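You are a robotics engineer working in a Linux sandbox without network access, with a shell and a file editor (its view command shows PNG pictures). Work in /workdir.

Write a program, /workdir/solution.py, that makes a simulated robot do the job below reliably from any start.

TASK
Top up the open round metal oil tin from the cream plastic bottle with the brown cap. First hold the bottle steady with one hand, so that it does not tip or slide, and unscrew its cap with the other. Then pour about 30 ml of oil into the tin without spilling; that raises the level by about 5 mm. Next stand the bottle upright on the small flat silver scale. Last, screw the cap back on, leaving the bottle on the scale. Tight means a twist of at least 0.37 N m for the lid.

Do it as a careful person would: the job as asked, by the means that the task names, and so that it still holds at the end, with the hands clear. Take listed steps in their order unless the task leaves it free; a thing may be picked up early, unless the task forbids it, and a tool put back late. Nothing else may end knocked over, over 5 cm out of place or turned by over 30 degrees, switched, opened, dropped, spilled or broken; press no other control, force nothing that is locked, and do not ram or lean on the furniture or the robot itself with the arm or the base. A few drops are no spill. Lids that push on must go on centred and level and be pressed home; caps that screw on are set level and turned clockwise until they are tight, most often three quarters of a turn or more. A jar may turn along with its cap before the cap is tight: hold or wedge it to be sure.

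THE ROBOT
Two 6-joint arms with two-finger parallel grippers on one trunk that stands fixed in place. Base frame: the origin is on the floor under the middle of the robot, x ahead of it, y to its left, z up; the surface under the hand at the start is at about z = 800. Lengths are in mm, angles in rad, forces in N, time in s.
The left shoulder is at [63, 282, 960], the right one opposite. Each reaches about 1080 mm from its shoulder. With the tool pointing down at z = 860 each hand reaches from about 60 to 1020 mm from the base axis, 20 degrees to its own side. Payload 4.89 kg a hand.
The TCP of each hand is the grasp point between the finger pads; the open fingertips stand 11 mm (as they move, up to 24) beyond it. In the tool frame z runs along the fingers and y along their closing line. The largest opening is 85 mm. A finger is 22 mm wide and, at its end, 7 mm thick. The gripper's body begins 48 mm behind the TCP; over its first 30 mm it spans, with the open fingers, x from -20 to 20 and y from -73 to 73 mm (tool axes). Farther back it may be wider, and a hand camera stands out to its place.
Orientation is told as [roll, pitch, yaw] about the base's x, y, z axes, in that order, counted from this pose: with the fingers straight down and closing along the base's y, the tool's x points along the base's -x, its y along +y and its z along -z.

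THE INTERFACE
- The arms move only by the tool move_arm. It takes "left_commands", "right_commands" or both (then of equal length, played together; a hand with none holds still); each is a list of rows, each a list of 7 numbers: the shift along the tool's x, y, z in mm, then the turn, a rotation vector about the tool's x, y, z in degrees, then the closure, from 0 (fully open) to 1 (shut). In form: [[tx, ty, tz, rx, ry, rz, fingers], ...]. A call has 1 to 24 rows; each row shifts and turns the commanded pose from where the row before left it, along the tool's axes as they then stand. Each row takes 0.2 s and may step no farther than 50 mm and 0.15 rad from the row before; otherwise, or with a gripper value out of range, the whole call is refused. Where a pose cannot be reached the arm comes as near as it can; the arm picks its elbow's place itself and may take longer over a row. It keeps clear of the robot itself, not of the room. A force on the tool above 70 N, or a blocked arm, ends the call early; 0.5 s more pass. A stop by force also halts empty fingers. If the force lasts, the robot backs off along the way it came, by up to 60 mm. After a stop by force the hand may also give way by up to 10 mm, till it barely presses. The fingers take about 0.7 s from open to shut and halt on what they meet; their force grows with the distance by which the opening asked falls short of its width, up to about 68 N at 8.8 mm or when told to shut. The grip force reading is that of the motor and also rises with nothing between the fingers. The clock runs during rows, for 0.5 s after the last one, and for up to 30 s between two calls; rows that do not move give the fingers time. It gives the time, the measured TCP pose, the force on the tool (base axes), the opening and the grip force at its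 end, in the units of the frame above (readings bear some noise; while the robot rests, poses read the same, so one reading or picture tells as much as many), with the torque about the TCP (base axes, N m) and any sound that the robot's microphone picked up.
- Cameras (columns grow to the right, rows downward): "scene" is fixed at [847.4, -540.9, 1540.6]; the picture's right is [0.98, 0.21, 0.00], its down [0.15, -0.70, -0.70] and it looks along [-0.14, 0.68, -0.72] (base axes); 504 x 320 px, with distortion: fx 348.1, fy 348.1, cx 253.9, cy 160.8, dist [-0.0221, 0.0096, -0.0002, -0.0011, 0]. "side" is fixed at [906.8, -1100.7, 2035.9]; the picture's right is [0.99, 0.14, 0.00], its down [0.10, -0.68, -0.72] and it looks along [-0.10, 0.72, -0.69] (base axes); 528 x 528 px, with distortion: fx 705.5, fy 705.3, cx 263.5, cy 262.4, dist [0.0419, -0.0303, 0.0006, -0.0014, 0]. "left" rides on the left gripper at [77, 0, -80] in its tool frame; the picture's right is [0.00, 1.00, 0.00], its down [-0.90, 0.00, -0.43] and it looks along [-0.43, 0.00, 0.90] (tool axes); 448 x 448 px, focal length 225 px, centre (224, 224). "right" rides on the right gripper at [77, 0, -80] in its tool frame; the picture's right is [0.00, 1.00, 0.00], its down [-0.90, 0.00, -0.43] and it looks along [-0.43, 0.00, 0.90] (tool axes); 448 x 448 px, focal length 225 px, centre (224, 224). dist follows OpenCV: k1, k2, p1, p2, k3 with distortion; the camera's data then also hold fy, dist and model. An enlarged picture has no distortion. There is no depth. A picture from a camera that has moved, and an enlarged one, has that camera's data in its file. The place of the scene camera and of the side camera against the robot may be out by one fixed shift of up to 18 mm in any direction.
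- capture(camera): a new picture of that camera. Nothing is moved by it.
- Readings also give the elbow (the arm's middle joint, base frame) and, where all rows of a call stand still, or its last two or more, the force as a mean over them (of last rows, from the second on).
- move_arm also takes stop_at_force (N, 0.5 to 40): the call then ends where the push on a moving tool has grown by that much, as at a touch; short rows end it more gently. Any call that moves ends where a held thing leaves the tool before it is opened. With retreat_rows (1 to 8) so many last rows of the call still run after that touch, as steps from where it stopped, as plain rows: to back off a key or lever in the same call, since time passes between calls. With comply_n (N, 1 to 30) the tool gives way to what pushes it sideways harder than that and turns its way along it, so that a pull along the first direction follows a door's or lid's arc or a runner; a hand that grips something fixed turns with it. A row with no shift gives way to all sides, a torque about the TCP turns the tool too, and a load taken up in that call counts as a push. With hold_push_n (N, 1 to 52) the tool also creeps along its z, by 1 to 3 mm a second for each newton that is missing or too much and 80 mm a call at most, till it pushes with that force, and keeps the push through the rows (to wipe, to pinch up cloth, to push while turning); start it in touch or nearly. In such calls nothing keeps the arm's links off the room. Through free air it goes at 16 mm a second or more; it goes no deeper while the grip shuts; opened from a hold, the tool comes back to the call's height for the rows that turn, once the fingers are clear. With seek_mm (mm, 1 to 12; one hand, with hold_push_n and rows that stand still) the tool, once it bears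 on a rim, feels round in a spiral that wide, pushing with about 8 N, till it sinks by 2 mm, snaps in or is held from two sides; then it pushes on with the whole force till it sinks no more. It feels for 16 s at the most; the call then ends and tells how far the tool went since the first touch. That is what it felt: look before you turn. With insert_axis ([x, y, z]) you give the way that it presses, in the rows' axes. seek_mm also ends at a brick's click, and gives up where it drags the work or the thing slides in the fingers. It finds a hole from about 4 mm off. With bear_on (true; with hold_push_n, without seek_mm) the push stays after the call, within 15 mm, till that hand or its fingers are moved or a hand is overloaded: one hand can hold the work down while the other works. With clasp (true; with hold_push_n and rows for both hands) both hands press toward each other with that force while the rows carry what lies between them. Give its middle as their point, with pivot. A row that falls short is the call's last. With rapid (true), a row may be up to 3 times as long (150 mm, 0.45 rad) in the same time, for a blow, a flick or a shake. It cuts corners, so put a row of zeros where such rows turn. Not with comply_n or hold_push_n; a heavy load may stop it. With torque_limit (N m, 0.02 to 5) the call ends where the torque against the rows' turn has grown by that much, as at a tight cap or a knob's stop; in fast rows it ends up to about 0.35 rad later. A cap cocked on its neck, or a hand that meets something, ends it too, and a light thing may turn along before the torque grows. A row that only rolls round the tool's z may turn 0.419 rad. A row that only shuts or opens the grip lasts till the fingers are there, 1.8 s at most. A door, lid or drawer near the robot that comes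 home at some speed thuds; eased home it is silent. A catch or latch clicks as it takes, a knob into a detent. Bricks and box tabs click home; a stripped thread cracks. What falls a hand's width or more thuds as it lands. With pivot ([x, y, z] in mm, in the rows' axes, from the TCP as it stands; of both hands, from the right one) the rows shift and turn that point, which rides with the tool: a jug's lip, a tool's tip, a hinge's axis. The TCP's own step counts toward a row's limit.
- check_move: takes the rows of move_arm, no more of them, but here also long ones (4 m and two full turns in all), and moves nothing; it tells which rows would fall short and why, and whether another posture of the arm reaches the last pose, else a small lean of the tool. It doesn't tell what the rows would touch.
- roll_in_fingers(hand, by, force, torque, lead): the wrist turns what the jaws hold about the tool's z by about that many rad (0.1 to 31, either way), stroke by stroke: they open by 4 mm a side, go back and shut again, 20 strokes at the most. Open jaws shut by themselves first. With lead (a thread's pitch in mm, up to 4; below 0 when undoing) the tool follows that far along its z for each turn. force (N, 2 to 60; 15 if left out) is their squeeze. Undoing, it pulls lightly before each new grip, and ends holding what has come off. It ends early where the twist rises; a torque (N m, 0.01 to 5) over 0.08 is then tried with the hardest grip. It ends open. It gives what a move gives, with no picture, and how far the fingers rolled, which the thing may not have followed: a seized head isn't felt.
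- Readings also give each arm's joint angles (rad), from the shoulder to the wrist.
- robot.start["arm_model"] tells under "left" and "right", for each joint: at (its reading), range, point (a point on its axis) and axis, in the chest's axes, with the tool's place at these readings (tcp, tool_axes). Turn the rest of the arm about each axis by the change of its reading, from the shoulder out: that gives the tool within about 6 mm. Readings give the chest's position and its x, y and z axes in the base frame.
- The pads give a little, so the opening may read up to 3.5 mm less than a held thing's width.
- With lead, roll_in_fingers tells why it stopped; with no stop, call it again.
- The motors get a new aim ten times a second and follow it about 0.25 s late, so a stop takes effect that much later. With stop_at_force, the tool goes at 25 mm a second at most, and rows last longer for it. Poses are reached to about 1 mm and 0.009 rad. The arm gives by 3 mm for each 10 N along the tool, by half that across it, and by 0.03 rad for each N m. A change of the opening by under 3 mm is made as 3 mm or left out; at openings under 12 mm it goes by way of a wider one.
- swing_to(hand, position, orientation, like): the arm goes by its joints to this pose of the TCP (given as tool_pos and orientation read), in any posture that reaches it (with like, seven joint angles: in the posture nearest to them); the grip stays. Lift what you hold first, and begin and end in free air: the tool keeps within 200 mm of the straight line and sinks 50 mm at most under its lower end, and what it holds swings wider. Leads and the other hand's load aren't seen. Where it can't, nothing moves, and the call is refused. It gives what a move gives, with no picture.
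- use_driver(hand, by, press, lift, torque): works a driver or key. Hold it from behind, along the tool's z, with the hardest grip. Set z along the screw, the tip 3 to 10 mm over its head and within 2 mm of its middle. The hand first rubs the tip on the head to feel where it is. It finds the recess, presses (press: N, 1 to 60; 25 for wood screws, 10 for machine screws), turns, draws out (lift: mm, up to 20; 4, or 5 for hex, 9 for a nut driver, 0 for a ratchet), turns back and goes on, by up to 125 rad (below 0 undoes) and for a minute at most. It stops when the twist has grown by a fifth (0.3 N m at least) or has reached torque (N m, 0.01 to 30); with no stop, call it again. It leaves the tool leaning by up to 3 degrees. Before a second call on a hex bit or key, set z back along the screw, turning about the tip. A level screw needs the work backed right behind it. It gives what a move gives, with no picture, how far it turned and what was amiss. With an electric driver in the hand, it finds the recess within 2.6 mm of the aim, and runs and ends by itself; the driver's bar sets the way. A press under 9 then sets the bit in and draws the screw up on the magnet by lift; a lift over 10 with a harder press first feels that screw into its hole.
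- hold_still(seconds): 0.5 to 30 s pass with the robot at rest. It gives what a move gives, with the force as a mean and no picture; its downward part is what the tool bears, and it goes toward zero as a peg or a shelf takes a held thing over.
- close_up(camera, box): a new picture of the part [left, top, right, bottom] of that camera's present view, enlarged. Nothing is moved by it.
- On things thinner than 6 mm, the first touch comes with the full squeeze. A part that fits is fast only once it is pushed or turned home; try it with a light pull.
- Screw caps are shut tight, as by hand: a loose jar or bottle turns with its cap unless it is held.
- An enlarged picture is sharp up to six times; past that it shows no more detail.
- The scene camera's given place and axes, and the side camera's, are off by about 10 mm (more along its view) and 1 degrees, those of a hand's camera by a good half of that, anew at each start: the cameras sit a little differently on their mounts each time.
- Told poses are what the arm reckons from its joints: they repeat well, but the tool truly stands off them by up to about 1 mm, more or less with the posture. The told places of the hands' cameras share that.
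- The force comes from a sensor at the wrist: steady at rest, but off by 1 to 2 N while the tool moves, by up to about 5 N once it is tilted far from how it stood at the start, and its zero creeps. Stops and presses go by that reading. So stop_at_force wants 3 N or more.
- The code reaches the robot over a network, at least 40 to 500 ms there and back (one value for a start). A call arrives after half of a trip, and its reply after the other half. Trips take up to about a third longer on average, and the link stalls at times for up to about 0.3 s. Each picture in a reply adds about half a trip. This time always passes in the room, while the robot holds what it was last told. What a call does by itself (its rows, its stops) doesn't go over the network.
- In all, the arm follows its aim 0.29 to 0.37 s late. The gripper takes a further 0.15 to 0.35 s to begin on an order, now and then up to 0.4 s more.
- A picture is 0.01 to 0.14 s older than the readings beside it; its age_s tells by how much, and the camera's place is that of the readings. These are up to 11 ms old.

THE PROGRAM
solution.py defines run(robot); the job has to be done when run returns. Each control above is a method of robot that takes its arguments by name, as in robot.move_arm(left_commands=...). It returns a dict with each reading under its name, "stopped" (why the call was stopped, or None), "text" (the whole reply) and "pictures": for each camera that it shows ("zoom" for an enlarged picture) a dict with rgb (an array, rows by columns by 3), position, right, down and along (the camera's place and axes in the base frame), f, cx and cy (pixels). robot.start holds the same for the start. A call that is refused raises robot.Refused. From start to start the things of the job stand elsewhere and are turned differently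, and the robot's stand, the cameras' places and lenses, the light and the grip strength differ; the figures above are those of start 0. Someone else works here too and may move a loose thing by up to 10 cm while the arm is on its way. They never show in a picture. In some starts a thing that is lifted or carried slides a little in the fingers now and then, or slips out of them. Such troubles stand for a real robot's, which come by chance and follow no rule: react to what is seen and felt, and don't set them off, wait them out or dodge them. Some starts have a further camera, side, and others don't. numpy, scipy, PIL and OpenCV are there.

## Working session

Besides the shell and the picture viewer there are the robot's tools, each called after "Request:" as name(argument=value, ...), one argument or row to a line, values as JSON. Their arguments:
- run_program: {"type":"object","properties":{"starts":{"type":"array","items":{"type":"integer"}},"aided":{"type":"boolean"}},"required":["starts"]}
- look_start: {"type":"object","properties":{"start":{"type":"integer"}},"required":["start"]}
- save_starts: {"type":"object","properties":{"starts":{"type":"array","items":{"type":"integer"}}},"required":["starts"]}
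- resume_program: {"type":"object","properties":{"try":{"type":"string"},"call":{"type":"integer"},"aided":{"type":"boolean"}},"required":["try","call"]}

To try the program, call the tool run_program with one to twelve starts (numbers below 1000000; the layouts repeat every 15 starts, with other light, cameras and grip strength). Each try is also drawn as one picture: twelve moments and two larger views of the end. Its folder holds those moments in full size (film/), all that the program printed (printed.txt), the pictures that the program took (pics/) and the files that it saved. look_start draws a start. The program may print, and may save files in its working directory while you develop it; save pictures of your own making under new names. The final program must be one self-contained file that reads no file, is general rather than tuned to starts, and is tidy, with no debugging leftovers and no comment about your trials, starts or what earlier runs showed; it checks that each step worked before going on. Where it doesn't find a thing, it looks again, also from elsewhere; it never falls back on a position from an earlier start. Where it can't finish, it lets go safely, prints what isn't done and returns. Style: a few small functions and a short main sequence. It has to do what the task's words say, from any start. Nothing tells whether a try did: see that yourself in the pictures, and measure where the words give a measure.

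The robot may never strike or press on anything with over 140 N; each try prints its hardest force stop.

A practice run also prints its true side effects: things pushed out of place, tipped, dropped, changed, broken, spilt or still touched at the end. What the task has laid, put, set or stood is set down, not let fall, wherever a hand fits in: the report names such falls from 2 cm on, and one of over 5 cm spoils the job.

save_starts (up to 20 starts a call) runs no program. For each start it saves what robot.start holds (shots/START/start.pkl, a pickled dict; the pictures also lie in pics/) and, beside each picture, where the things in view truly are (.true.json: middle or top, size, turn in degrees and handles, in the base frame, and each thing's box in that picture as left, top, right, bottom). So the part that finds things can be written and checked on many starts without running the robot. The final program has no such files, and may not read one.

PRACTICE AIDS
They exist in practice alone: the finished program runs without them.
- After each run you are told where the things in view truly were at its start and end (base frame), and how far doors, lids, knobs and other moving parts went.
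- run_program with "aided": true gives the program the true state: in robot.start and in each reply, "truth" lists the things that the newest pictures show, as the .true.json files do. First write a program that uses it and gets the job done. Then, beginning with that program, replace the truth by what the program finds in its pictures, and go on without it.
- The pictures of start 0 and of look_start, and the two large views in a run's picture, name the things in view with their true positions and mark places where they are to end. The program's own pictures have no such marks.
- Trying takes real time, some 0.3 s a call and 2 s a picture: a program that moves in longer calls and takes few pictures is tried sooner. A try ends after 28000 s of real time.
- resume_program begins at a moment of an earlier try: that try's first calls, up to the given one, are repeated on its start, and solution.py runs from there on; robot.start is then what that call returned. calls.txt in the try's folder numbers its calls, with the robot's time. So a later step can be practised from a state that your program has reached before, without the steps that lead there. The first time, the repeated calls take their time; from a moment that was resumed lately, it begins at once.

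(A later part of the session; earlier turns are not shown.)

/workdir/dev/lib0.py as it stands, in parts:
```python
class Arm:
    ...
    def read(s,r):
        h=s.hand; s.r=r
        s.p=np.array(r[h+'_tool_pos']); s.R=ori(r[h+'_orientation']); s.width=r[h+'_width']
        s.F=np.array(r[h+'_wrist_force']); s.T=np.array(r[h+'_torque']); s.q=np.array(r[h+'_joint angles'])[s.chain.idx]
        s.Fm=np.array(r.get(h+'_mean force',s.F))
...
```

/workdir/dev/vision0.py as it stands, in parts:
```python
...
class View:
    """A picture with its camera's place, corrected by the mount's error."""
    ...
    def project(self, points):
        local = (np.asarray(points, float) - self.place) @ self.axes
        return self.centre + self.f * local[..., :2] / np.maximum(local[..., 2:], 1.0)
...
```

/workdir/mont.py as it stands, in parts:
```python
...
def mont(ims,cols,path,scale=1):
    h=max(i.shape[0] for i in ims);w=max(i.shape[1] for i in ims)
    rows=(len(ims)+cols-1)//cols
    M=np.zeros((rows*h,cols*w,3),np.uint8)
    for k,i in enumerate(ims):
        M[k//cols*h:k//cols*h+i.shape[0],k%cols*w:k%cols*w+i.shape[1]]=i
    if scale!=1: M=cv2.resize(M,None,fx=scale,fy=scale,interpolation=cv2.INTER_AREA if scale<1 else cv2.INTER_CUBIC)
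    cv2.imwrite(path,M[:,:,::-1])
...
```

View /workdir/my/a.png

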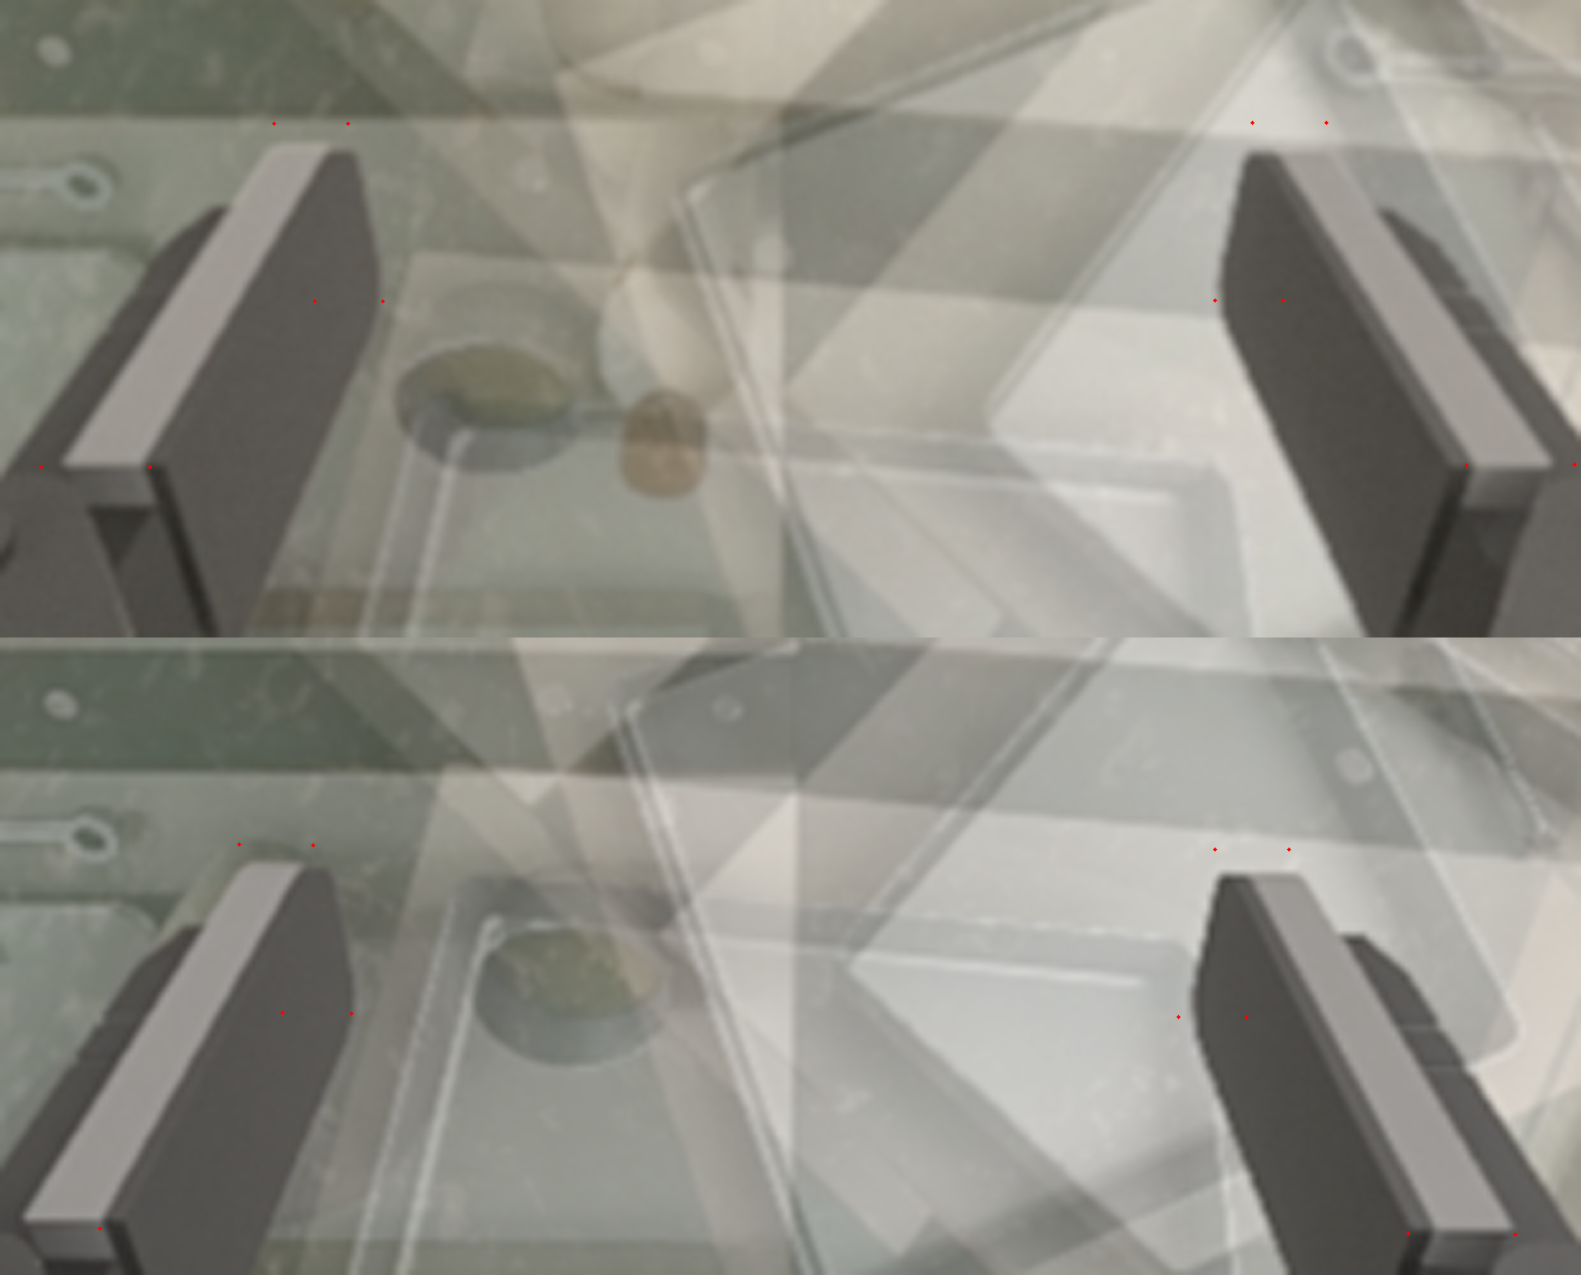

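```bash
cd /workdir && ls && cat kin.py && cat dev/lib0.py
```

```text
dev
kin.py
mm.py
mont.py
my
pics
runs
shots
solution.py
start0
survey.py
t1.py
t2.py
t3.py
t4.py
import pickle,numpy as np
from scipy.spatial.transform import Rotation as Rot
R0=np.diag([-1.,1.,-1.])
def ori(r): return Rot.from_euler('xyz',r).as_matrix()@R0
def rv(v): return Rot.from_rotvec(v).as_matrix()
def rod(a,t):
    K=np.array([[0,-a[2],a[1]],[a[2],0,-a[0]],[-a[1],a[0],0]])
    return np.eye(3)+np.sin(t)*K+(1-np.cos(t))*K@K
class Chain:
    def __init__(s,start,hand):
        m=start['arm_model'][hand]; s.idx=[i for i,r in enumerate(m['range']) if r[1]>r[0]]
        c=np.array(start['chest position'])
        s.at=np.array(m['at'])[s.idx]; s.rng=np.array(m['range'])[s.idx]
        s.pt=np.array(m['point'])[s.idx]+c; s.ax=np.array(m['axis'])[s.idx]; s.ax/=np.linalg.norm(s.ax,axis=1)[:,None]
        s.p0=np.array(m['tcp'])+c; s.R0=Rot.from_matrix(np.array(m['tool_axes']).T).as_matrix()
    def fk(s,q):
        R=np.eye(3);t=np.zeros(3);P=[];A=[]
        for a,p,d in zip(s.ax,s.pt,q-s.at):
            P.append(R@p+t);A.append(R@a)
            Q=rod(a,d); t=t+R@(p-Q@p); R=R@Q
        return R@s.p0+t,R@s.R0,np.array(P),np.array(A)
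    def ik(s,p,R,q,it=60):
        q=np.array(q,float)
        for k in range(it):
            pp,RR,P,A=s.fk(q)
            e=np.r_[p-pp,300*Rot.from_matrix(R@RR.T).as_rotvec()]
            if np.linalg.norm(e)<0.05: break
            J=np.r_[np.cross(A,pp-P).T,300*A.T]
            d=J.T@np.linalg.solve(J@J.T+25*np.eye(6),e)
            q=np.clip(q+d*min(1,0.3/np.abs(d).max()),s.rng[:,0],s.rng[:,1])
        return q,np.linalg.norm(e)
def tool(heading,lean,cam_up):
    """tool z leaning 'lean' deg from straight down toward heading; y level"""
    h,l=np.radians([heading,lean])
    z=np.array([np.cos(h)*np.sin(l),np.sin(h)*np.sin(l),-np.cos(l)])
    x=np.array([np.cos(h)*np.cos(l),np.sin(h)*np.cos(l),np.sin(l)])*(1 if cam_up else -1)
    return np.c_[x,np.cross(z,x),z]
class Arm:
    def __init__(s,robot,hand):
        s.robot,s.hand=robot,hand; s.chain=Chain(robot.start,hand); s.read(robot.start)
        s.grip=0.0 if s.width>80 else 1.0
    def read(s,r):
        h=s.hand; s.r=r
        s.p=np.array(r[h+'_tool_pos']); s.R=ori(r[h+'_orientation']); s.width=r[h+'_width']
        s.F=np.array(r[h+'_wrist_force']); s.T=np.array(r[h+'_torque']); s.q=np.array(r[h+'_joint angles'])[s.chain.idx]
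        s.Fm=np.array(r.get(h+'_mean force',s.F))
    def rows(s,poses,step=40,turn=0.13):
        p,R=s.p,s.R; out=[]
        for P,Q in poses:
            w=Rot.from_matrix(R.T@Q).as_rotvec()
            n=int(max(1,np.ceil(np.linalg.norm(P-p)/step),np.ceil(np.linalg.norm(w)/turn)))
            for k in range(n):
                out.append([*((R@rv(w*k/n)).T@(P-p)/n),*np.degrees(w/n),s.grip])
            p,R=np.array(P,float),Q
        return out
    def send(s,rows,**kw):
        for k in range(0,len(rows),24):
            r=s.robot.move_arm(**{s.hand+'_commands':[[float(v) for v in x] for x in rows[k:k+24]]},**kw); s.read(r)
            if r['stopped']: print('  stopped:',r['stopped']); break
            extra=[k for k in r if not k.startswith(('left_','right_','chest')) and k not in('time','text','stopped','pictures','truth') and 'allow a turn' not in k]
            if extra: print('  extra',{k:r[k] for k in extra})
        return r
    def go(s,p,R=None,step=40,turn=0.13,**kw): return s.send(s.rows([(np.array(p,float),s.R if R is None else R)],step,turn),**kw)
    def jaws(s,width,n=1):
        s.grip=float(np.clip(1-width/85,0,1)); return s.send([[0,0,0,0,0,0,s.grip]]*n)
    def still(s,n=4): return s.send([[0,0,0,0,0,0,s.grip]]*n)
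    def swing(s,p,R,like):
        r=s.robot.swing_to(hand=s.hand,position=[float(v) for v in p],orientation=[float(v) for v in Rot.from_matrix(R@R0.T).as_euler('xyz')],like=like); s.read(r); return r
    def log(s,tag=''):
        print(f"{tag} t={s.r['time']} {s.hand} p={s.p} F={s.F} Fm={s.Fm} T={s.T} w={s.width} g={s.r[s.hand+'_finger_force']}")
def Rz(d): return rv([0,0,np.radians(d)])
def truth(robot,cams=('side','scene')):
    T={}
    for c in cams:
        for t in robot.capture(camera=c).get('truth',[]): T[t['name']]=t
    return T
def project(p,X):
    d=np.array(X,float)-p['position']; z=d@p['along']
    return np.array([p['cx']+p['f']*(d@p['right'])/z,p['cy']+p['f']*(d@p['down'])/z])
def zoom(robot,cam,X,r):
    p=robot.capture(camera=cam)['pictures'][cam]; u=project(p,X); r=r*p['f']/((np.array(X)-p['position'])@p['along']); h,w=p['rgb'].shape[:2]
    return robot.close_up(camera=cam,box=[int(max(0,u[0]-r)),int(max(0,u[1]-r)),int(min(w,u[0]+r)),int(min(h,u[1]+r))])['pictures']['zoom']
np.set_printoptions(precision=2,suppress=True,linewidth=200)
```

```bash
cd /workdir && cat dev/ex2.py && echo ------- && cat dev/ex3.py && echo ------- && cat dev/ex4.py && echo ------- && cat dev/ex5.py
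```

```text
def run(robot):
    L,R=Arm(robot,'left'),Arm(robot,'right')
    T={t['name']:t for t in robot.start['truth']}
    b=np.array(T['bottle of rust guard oil']['centre']); b[2]=800
    hl=-25; RL=tool(hl,80,True); d=np.array([np.cos(np.radians(hl)),np.sin(np.radians(hl)),0])
    g=b+[0,0,78]
    L.swing(g-110*d+[0,0,130],RL,[0.05,0.5,0,1.7,0.6,-1.1,0]); L.log('swung')
    L.go(g-70*d+[0,0,15],RL); L.log('pre'); robot.capture(camera='left')
    L.go(g,RL,step=20); L.log('at'); robot.capture(camera='left')
    L.jaws(62); L.log('62')
    L.jaws(54); L.log('54')
    L.jaws(0); L.log('shut'); robot.capture(camera='left')
    c=b+[0,0,153]; lean=25
    def pose(h,dz=0):
        Q=tool(h,lean,False); return c+[0,0,dz]-11*Q[:,2],Q
    p,Q=pose(20,70); R.grip=1-44/85
    R.go(p,Q); R.log('above'); robot.capture(camera='right')
    p,Q=pose(20); R.go(p,Q,step=15); R.still(); R.log('down'); robot.capture(camera='right'); robot.capture(camera='left')
    zoom(robot,'side',c,130)
    for k in range(10):
        R.jaws(0); R.still(); R.log('shut'); 
        if k==0: robot.capture(camera='right')
        p0,Q0=R.p.copy(),R.R.copy()
        for j in range(1,3):
            poses=[(c+Rz(a)@(p0-c),Rz(a)@Q0) for a in np.arange(1,7)*5+30*(j-1)]
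            R.send(R.rows(poses)); R.log(f'turn {k} {j}')
        R.send([[*(R.R.T@[0,0,2]),0,0,0,1]]+[[0,0,0,0,0,0,1]]*3); R.log('pull')
        T=truth(robot,('left',)); print(T.get('lid'),T.get('bottle of rust guard oil'))
        if R.Fm[2]>-1.5:
            R.send([[*(R.R.T@[0,0,3]),0,0,0,1]]+[[0,0,0,0,0,0,1]]*3); R.log('pull more')
            if R.Fm[2]>-2.5: break
        R.jaws(44)
        R.send(R.rows([pose(h) for h in range(73,19,-7)]+[pose(20)])); R.log('back')
    R.go(R.p+[0,0,30],step=10); R.log('lifted'); robot.capture(camera='right'); robot.capture(camera='left')
    zoom(robot,'left',c,35); zoom(robot,'right',c+[0,0,15],40)
-------
def run(robot):
    L,R=Arm(robot,'left'),Arm(robot,'right')
    b=np.array([713,150,800.]); tin=np.array([853,94,800.]); pan=np.array([853,-100,818.])
    u=L.R.T@[0,0,1]; m=L.R.T@(b+[0,0,158]-L.p); foot=L.R.T@(b-L.p)
    R.go(R.p+[-30,-60,80]); R.go([600,-300,1080],tool(20,25,False))
    def weigh():
        Q=tool(-30,80,True)
        L.go(pan+[0,0,50]-Q@foot,Q); L.still(); L.log('over')
        L.go(pan+[0,0,6]-Q@foot,Q); L.go(pan+[0,0,-4]-Q@foot,Q,step=1.5,stop_at_force=3); L.log('touch'); L.still(); L.log('still');L.still(); L.log('still')
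        L.jaws(80); robot.hold_still(seconds=2); zoom(robot,'side',pan+[-104,0,0],50)
        L.jaws(0); L.go(L.p+[0,0,70])
    L.read(robot.hold_still(seconds=3)); L.log('on table')
    L.go(L.p+[0,0,70]); L.read(robot.hold_still(seconds=3)); L.log('lifted')
    weigh()
    def pose(roll,h=5):
        Q=tool(h,80,True)@Rz(roll); a=Q@u
        down=np.array([0,0,-1.])+a[2]*a; down/=np.linalg.norm(down)+1e-9
        e=a*[1,1,0]; e/=np.linalg.norm(e)+1e-9
        tilt=np.arccos(a[2]); lipz=max(890,845+158*np.cos(tilt)+17*np.sin(tilt))
        return tin*[1,1,0]+[0,0,lipz]-8*e-Q@m-12*down,Q,np.degrees(tilt)
    L.send(L.rows([pose(r)[:2] for r in (10,20,30,40)])); L.log('40')
    Q=tool(60,25,False); cam=tin+[-110,-220,210]
    R.go(cam-Q@[77,0,-80],Q); R.log('view'); robot.capture(camera='side')
    pr=robot.capture(camera='right')['pictures']['right']; uu=project(pr,tin+[0,0,45]); box=[int(uu[0]-45),int(uu[1]-45),int(uu[0]+45),int(uu[1]+45)]
    for r in list(range(45,66,5))+list(range(67,92,2)):
        p,Q,t=pose(r); L.go(p,Q,turn=0.04); L.still(6); L.log(f'roll {r} tilt {t:.1f}')
        robot.close_up(camera='right',box=box); robot.capture(camera='left')
    L.send(L.rows([pose(r)[:2] for r in (85,80,70,60,50,40,30,20,10)]))
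    robot.close_up(camera='right',box=box)
    R.go([600,-300,1080],tool(20,25,False))
    weigh()
-------
def run(robot):
    L,R=Arm(robot,'left'),Arm(robot,'right')
    c=np.array([713,150,990.]); off=R.R.T@(c-R.p); print(off)
    Q=R.R.copy()
    def lid(): 
        t=truth(robot,('right',)); l=t.get('lid',{}); b=t.get('bottle of rust guard oil',{}); return l.get('centre'),l.get('yaw'),l.get('tilt'),b.get('centre'),b.get('yaw')
    R.still(); R.log('free'); 
    for dx in (3.5,2,0):
        R.go(np.array([713+dx,150,972])-Q@off,Q); R.still(); R.log(f'over {dx}')
        R.go(R.p+[0,0,-20],Q,step=2,stop_at_force=4); R.still(); R.log('touch'); print(lid())
        if dx==2:
            R.still(8); R.log('still'); R.send([[*(R.R.T@[0,0,-1]),0,0,0,1]]+[[0,0,0,0,0,0,1]]*3); R.log('-1');R.send([[*(R.R.T@[0,0,-1]),0,0,0,1]]+[[0,0,0,0,0,0,1]]*3); R.log('-1'); R.still(8); R.log('still'); print(lid())
        if dx: R.go(R.p+[0,0,20],Q)
    c=np.array([713,150,956.])
    for k in range(8):
        p0,Q0=R.p.copy(),R.R.copy()
        for j in range(1,4):
            poses=[(c+Rz(-a)@(p0-c)-[0,0,a/72],Rz(-a)@Q0) for a in np.arange(1,11)*2+20*(j-1)]
            r=R.send(R.rows(poses),torque_limit=0.5); R.still(); R.log(f'turn {k} {j}'); L.read(R.r); print('    L',L.Fm,L.T)
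            if r['stopped']: break
        print(lid())
        if r['stopped']: break
        R.jaws(44); p1,Q1=R.p.copy(),R.R.copy()
        R.send(R.rows([(c+Rz(a)@(p1-c),Rz(a)@Q1) for a in np.arange(1,11)*6])); R.jaws(0); R.still(); R.log('regrip')
    for j in range(4):
        R.send(R.rows([(c+Rz(-1)@(R.p-c),Rz(-1)@R.R)])); R.still(); R.log('more');L.read(R.r); print('    L',L.Fm,L.T); print(lid())
    zoom(robot,'left',c,35)
    R.jaws(44); R.go(R.p+[0,0,60]); zoom(robot,'left',c,35)
-------
def run(robot):
    L,R=Arm(robot,'left'),Arm(robot,'right'); D={}
    def shot(tag,A,X=None,r=None):
        if X is None:
            g=robot.capture(camera=A.hand); p=g['pictures'][A.hand]; D[tag]=dict(pic=p,p=A.p,R=A.R,truth=g['truth'],w=A.width); A.last=p
        else:
            p=A.last; u=project(p,X); r=max(38,r*p['f']/((np.array(X)-p['position'])@p['along']))
            g=robot.close_up(camera=A.hand,box=[int(max(0,u[0]-r)),int(max(0,u[1]-r)),int(min(448,u[0]+r)),int(min(448,u[1]+r))])
            D[tag]=dict(pic=g['pictures']['zoom'],p=A.p,R=A.R,truth=g['truth'],w=A.width)
        return {t['name']:t for t in g['truth']}
    for A in (L,R): D[A.hand+'0']=dict(pic=robot.start['pictures'][A.hand],p=A.p,R=A.R,truth=robot.start['truth'],w=A.width)
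    T={t['name']:t for t in robot.start['truth']}
    R.go([640,-280,1100],tool(50,25,False)); T.update(shot('right1',R))
    p,Q=np.array([620,310,1070.]),tool(-48,58,True); q,e=L.chain.ik(p,Q,[0,0.3,1.8,0.2,-1.1,0],200)
    L.swing(p,Q,[float(v) for v in np.insert(q,2,0)]); assert np.abs(L.q-q).max()<0.1,(L.q,q); T.update(shot('left1',L))
    for k,(p,h,l) in enumerate([([560,-30,1130],-10,30),([600,-200,1150],15,10)]):
        R.go(p,tool(h,l,False)); T.update(shot(f'right{k+2}',R))
    for k,(p,h,l) in enumerate([([560,150,1060],5,62),([560,230,1080],-22,42)]):
        L.go(p,tool(h,l,True)); T.update(shot(f'left{k+2}',L))
    b=np.array(T['bottle of rust guard oil']['centre']); b[2]=800
    hl=np.degrees(np.arctan2(b[1]-420,b[0]-60)); RL=tool(hl,80,True); d=np.array([np.cos(np.radians(hl)),np.sin(np.radians(hl)),0])
    g=b+[0,0,83]; c=b+[0,0,153]
    L.send(L.rows([(g-130*d+[0,0,110],RL),(g-75*d+[0,0,20],RL)])); T.update(shot('pre',L)); shot('prez',L,c,45)
    if np.linalg.norm(T['lid']['centre']-c)<3:
        L.go(g,RL,step=20); T.update(shot('at',L)); shot('atz',L,c,32)
    if np.linalg.norm(T['lid']['centre']-c)<3:
        L.jaws(0); shot('shut',L)
        Q=tool(hl+45,25,False); R.grip=1-46/85
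        R.go(c+[0,0,45]-11*Q[:,2],Q); shot('above',R); shot('abovez',R,c,40)
        R.go(c-11*Q[:,2],Q,step=15); shot('down',R); shot('downz',R,c,35)
    pickle.dump(D,open('data.pkl','wb'))
```

```bash
cd /workdir && cat dev/vision0.py && echo ------- && cat t3.py && echo ------- && cat t4.py && echo ------- && cat mont.py mm.py
```

```text
import itertools, cv2, numpy as np
from scipy.optimize import least_squares
from scipy.spatial.transform import Rotation
class View:
    """A picture with its camera's place, corrected by the mount's error."""
    def __init__(self, picture, mount=np.zeros(6)):
        told = np.c_[picture["right"], picture["down"], picture["along"]]
        self.rgb = picture["rgb"]
        self.place = picture["position"] + told @ mount[:3]
        self.axes = told @ Rotation.from_rotvec(mount[3:], degrees=True).as_matrix()
        self.f, self.centre = picture["f"], np.array([picture["cx"], picture["cy"]]) - PIX
    def project(self, points):
        local = (np.asarray(points, float) - self.place) @ self.axes
        return self.centre + self.f * local[..., :2] / np.maximum(local[..., 2:], 1.0)
    def rays(self, pixels):
        rays = np.c_[(pixels - self.centre) / self.f, np.ones(len(pixels))] @ self.axes.T
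        return rays / np.linalg.norm(rays, axis=1, keepdims=True)
PIX=0.5
def matched_features(pictures):
    sift = cv2.SIFT_create(contrastThreshold=0.02, enable_precise_upscale=True)
    found = []
    for picture in pictures:
        grey = cv2.cvtColor(picture["rgb"], cv2.COLOR_RGB2GRAY)
        keys, looks = sift.detectAndCompute(grey, None)
        found.append((np.array([key.pt for key in keys]), looks))
    pairs = []
    for i, j in itertools.combinations(range(len(pictures)), 2):
        near = cv2.BFMatcher().knnMatch(found[i][1], found[j][1], k=2)
        good = np.array([(a.queryIdx, a.trainIdx) for a, b in near if a.distance < 0.8 * b.distance])
        u, v = found[i][0][good[:, 0]], found[j][0][good[:, 1]]
        moved = np.linalg.norm(u - v, axis=1) > 5
        pairs.append((i, j, u[moved], v[moved]))
    return pairs
def calibrate(pictures,pairs=None):
    pairs = pairs or matched_features(pictures)
    def misses(mount):
        views = [View(p, mount) for p in pictures]
        out = []
        for i, j, u, v in pairs:
            a, b = views[i].rays(u), views[j].rays(v)
            base = views[j].place - views[i].place
            na, nb = np.cross(base, a), np.cross(base, b)
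            out.append(views[i].f * (na * b).sum(1) / np.sqrt((na ** 2 + nb ** 2).sum(1)))
        return np.concatenate(out)
    mount = np.zeros(6)
    for scale in (4, 1.5, 0.6, 0.3):
        s=least_squares(lambda m: np.r_[misses(m), 0.3 * m / [8, 8, 8, 1, 1, 1]], mount, loss="cauchy", f_scale=scale, x_scale=[8,8,8,1,1,1]); mount=s.x
    r=misses(mount); J=s.jac
    return mount,(np.abs(r)<0.6).sum(),np.sqrt(np.diag(np.linalg.inv(J.T@J)))*0.3
-------
import glob,pickle,time
exec(open('dev/vision0.py').read())
np.set_printoptions(precision=2,suppress=True,linewidth=200)
M={}
for d in sorted(glob.glob('runs/00[89]_*'),key=lambda s:int(s.split('start')[1])):
    D=pickle.load(open(d+'/data.pkl','rb'))
    for h in('left','right'):
        t=time.time(); m,n,sd=calibrate([D[h+str(k)]['pic'] for k in range(4)]); M[d,h]=m
        print(d[9:],h,m,n,sd,round(time.time()-t,1))
pickle.dump(M,open('my/mounts.pkl','wb'))
-------
import glob,pickle,time
exec(open('dev/vision0.py').read())
from mont import mont
M=pickle.load(open('my/mounts.pkl','rb'))
ims=[]
for d,h in [('runs/009_start7','left'),('runs/009_start10','left')]:
    D=pickle.load(open(d+'/data.pkl','rb'))
    st=np.array([D[h+str(k)]['pic']['rgb'] for k in range(4)]).astype(float)
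    e=D[h+'2']; V=View(e['pic'],M[d,h])
    k=6;x0,y0=70,240
    im=cv2.resize((255*(st.mean(0)[y0:y0+125,x0:x0+310]/255.)**0.6).astype(np.uint8),None,fx=k,fy=k,interpolation=cv2.INTER_CUBIC)
    for sg in(-1,1):
        for X in [(x,sg*y,z) for x in(-11,11) for y in (42.6,49.6) for z in (11,-26.5)]:
            u=V.project(e['p']+e['R']@X); cv2.circle(im,tuple(((u-[x0,y0]+.5)*k).astype(int)),2,(255,0,0),-1)
    ims.append(im)
mont(ims,1,'my/a.png',0.85)
-------
import pickle,numpy as np,cv2,sys
def mont(ims,cols,path,scale=1):
    h=max(i.shape[0] for i in ims);w=max(i.shape[1] for i in ims)
    rows=(len(ims)+cols-1)//cols
    M=np.zeros((rows*h,cols*w,3),np.uint8)
    for k,i in enumerate(ims):
        M[k//cols*h:k//cols*h+i.shape[0],k%cols*w:k%cols*w+i.shape[1]]=i
    if scale!=1: M=cv2.resize(M,None,fx=scale,fy=scale,interpolation=cv2.INTER_AREA if scale<1 else cv2.INTER_CUBIC)
    cv2.imwrite(path,M[:,:,::-1])
if __name__=='__main__':
  for cam in ['scene','side','left','right']:
    ims=[]
    for n in range(15):
        s=pickle.load(open(f'shots/{n}/start.pkl','rb'))
        i=s['pictures'][cam]['rgb'].copy()
        cv2.putText(i,str(n),(5,25),0,0.9,(255,0,0),2)
        ims.append(i)
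    mont(ims,4,f'my/all_{cam}.png')
import sys,cv2,glob,os
from mont import mont
# usage: mm.py run cols scale name-patterns...
d=glob.glob(f'runs/{sys.argv[1]}_*')[0]
fs=[]
for a in sys.argv[4:]: fs+=sorted(glob.glob(f'{d}/pics/{a}*.png'))
ims=[]
for f in fs:
    i=cv2.imread(f)[:,:,::-1].copy(); i=cv2.resize(i,(448,int(448*i.shape[0]/i.shape[1])),interpolation=cv2.INTER_AREA); cv2.putText(i,os.path.basename(f)[:-4],(4,16),0,0.55,(255,0,0),2); ims.append(i)
mont(ims,int(sys.argv[2]),'my/a.png',float(sys.argv[3]))
```

```bash
cd /workdir && cat > t5.py <<'E'
import glob,pickle,numpy as np
from mont import mont
D=pickle.load(open('runs/009_start5/data.pkl','rb'))
print(D.keys())
print(D['left1']['truth'])
mont([D[k]['pic']['rgb'] for k in D],4,'my/a.png',1)
E
python t5.py
```

```text
dict_keys(['left0', 'right0', 'right1', 'left1', 'right2', 'right3', 'left2', 'left3', 'pre', 'prez', 'at', 'atz', 'shut', 'above', 'abovez', 'down', 'downz'])
[{'name': 'bottle of rust guard oil', 'centre': [789.0, 53.0, 879.0], 'size': [56.0, 56.0, 158.0], 'yaw': -107.0, 'tilt': 0, 'foot_top_z': [800.0, 958.0]}, {'name': 'open oil tin', 'centre': [942.0, 131.0, 820.0], 'size': [90.0, 90.0, 40.0], 'yaw': 132.0, 'tilt': 0, 'foot_top_z': [800.0, 840.0]}, {'name': 'small parts scale pan', 'top': [953.0, -100.0, 818.0], 'size': [146.0, 140.0], 'yaw': -90.0}, {'name': 'cleaning sponge', 'centre': [640.0, -180.0, 816.0], 'corners': [[687.0, -154.0, 803.0], [598.0, -146.0, 803.0], [593.0, -206.0, 803.0], [682.0, -214.0, 817.0]], 'top_z': 832.0}, {'name': 'steel parts tray', 'centre': [550.0, 145.0, 817.0], 'size': [220.0, 200.0, 35.0], 'yaw': -90.0, 'tilt': 0, 'foot_top_z': [800.0, 835.0]}, {'name': 'lid', 'centre': [789.0, 53.0, 953.0], 'size': [30.0, 30.0, 16.0], 'yaw': -107.0, 'tilt': 0, 'foot_top_z':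 [945.0, 961.0]}, {'name': 'spanner', 'centre': [793.0, -120.0, 804.0], 'size': [195.0, 34.0, 10.0], 'yaw': -89.0, 'tilt': 1, 'foot_top_z': [798.0, 810.0], 'handles': [[792.0, -121.0, 804.0]]}, {'name': 'small parts scale tare button', 'centre': [849.0, -155.0, 819.0], 'handles': [[849.0, -155.0, 821.0]], 'moves': 'slides', 'axis': [0.0, 0.0, -1.0], 'now': -0.0, 'shut_open': [0.0, 2.0]}, {'name': 'oiling brush', 'centre': [600.0, -500.0, 808.0], 'size': [220.0, 51.0, 17.0], 'yaw': -90.0, 'tilt': 0, 'foot_top_z': [800.0, 817.0], 'handles': [[600.0, -436.0, 808.0]]}, {'name': 'nozzle of the short torch neck', 'centre': [810.0, -482.0, 809.0], 'size': [18.0, 18.0, 37.0], 'yaw': -148.0, 'tilt': 90, 'foot_top_z': [800.0, 818.0]}, {'name': 'round boring tool bit', 'centre': [617.0, -15.0, 806.0], 'size': [12.0, 11.0, 75.0], 'yaw': -90.0, 'tilt': 90, 'foot_top_z': [800.0, 811.0]}, {'name': 'nozzle of the long torch neck', 'centre': [796.0, -510.0, 809.0], 'size': [18.0, 18.0, 37.0], 'yaw': -128.0, 'tilt': 90, 'foot_top_z': [800.0, 818.0]}, {'name': 'round boring tool bit', 'centre': [527.0, -15.0, 806.0], 'size': [12.0, 11.0, 75.0], 'yaw': -90.0, 'tilt': 90, 'foot_top_z': [800.0, 811.0]}, {'name': 'short torch neck', 'centre': [843.0, -501.0, 809.0], 'size': [52.0, 19.0, 89.0], 'yaw': -148.0, 'tilt': 90, 'foot_top_z': [799.0, 819.0]}, {'name': 'bag of torch necks and nozzles', 'centre': [864.0, -511.0, 805.0], 'corners': [[991.0, -597.0, 800.0], [969.0, -400.0, 800.0], [743.0, -425.0, 800.0], [765.0, -622.0, 801.0]], 'top_z': 821.0}, {'name': 'long torch neck', 'centre': [844.0, -527.0, 809.0], 'size': [47.0, 19.0, 119.0], 'yaw': -128.0, 'tilt': 90, 'foot_top_z': [800.0, 819.0]}]
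```

View /workdir/my/a.png

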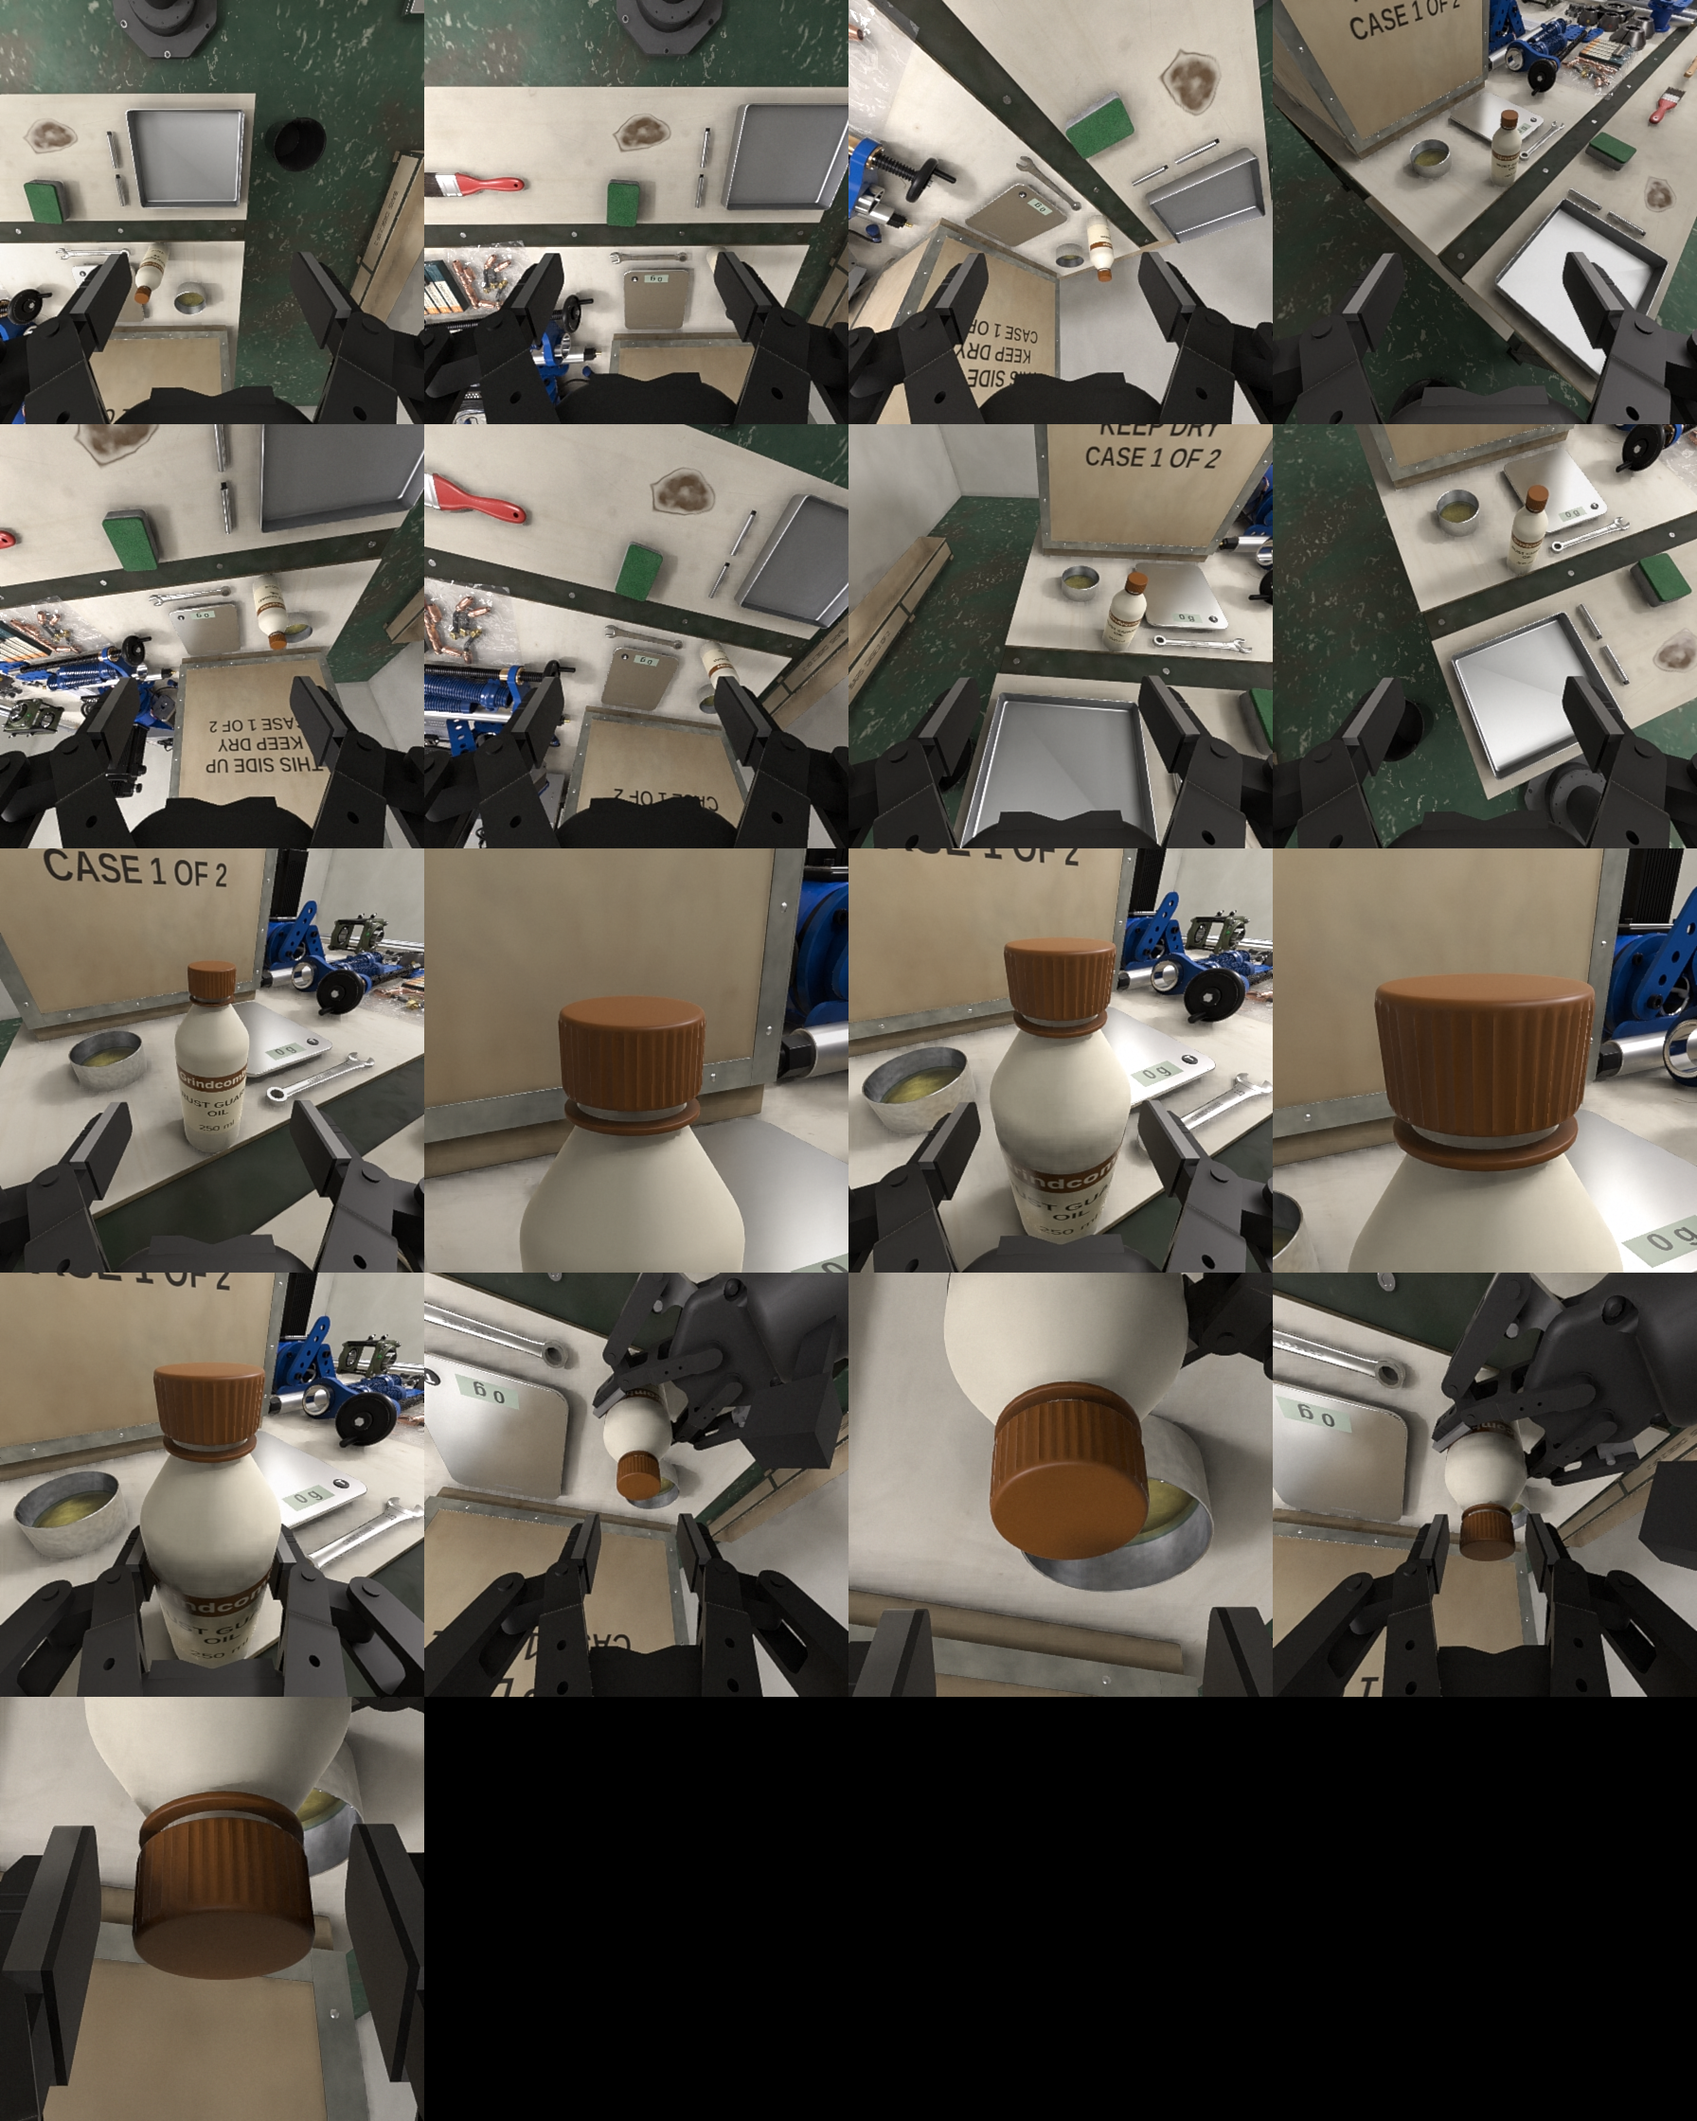

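```bash
cd /workdir && cat > t6.py <<'E'
import glob,pickle,time
exec(open('dev/vision0.py').read())
from mont import mont
M=pickle.load(open('my/mounts.pkl','rb'))
ims=[]
for d,h in [('runs/009_start5','left'),('runs/009_start10','left'),('runs/009_start2','right')]:
    D=pickle.load(open(d+'/data.pkl','rb'))
    st=np.array([D[h+str(k)]['pic']['rgb'] for k in range(4)]).astype(float)
    e=D[h+'2']; V=View(e['pic'],M[d,h])
    k=6;x0,y0=70,240
    im=cv2.resize((255*(st.max(0)[y0:y0+125,x0:x0+310]/255.)**0.6).astype(np.uint8),None,fx=k,fy=k,interpolation=cv2.INTER_CUBIC)
    for sg in(-1,1):
        for X in [(x,sg*y,z) for x in(-11,11) for y in (42.6,49.6) for z in (11,-26.5)]:
            u=V.project(e['p']+e['R']@X); cv2.circle(im,tuple(((u-[x0,y0]+.5)*k).astype(int)),2,(255,0,0),-1)
    ims.append(im)
mont(ims,1,'my/a.png',0.7)
E
python t6.py
```

```text
(no output)
```

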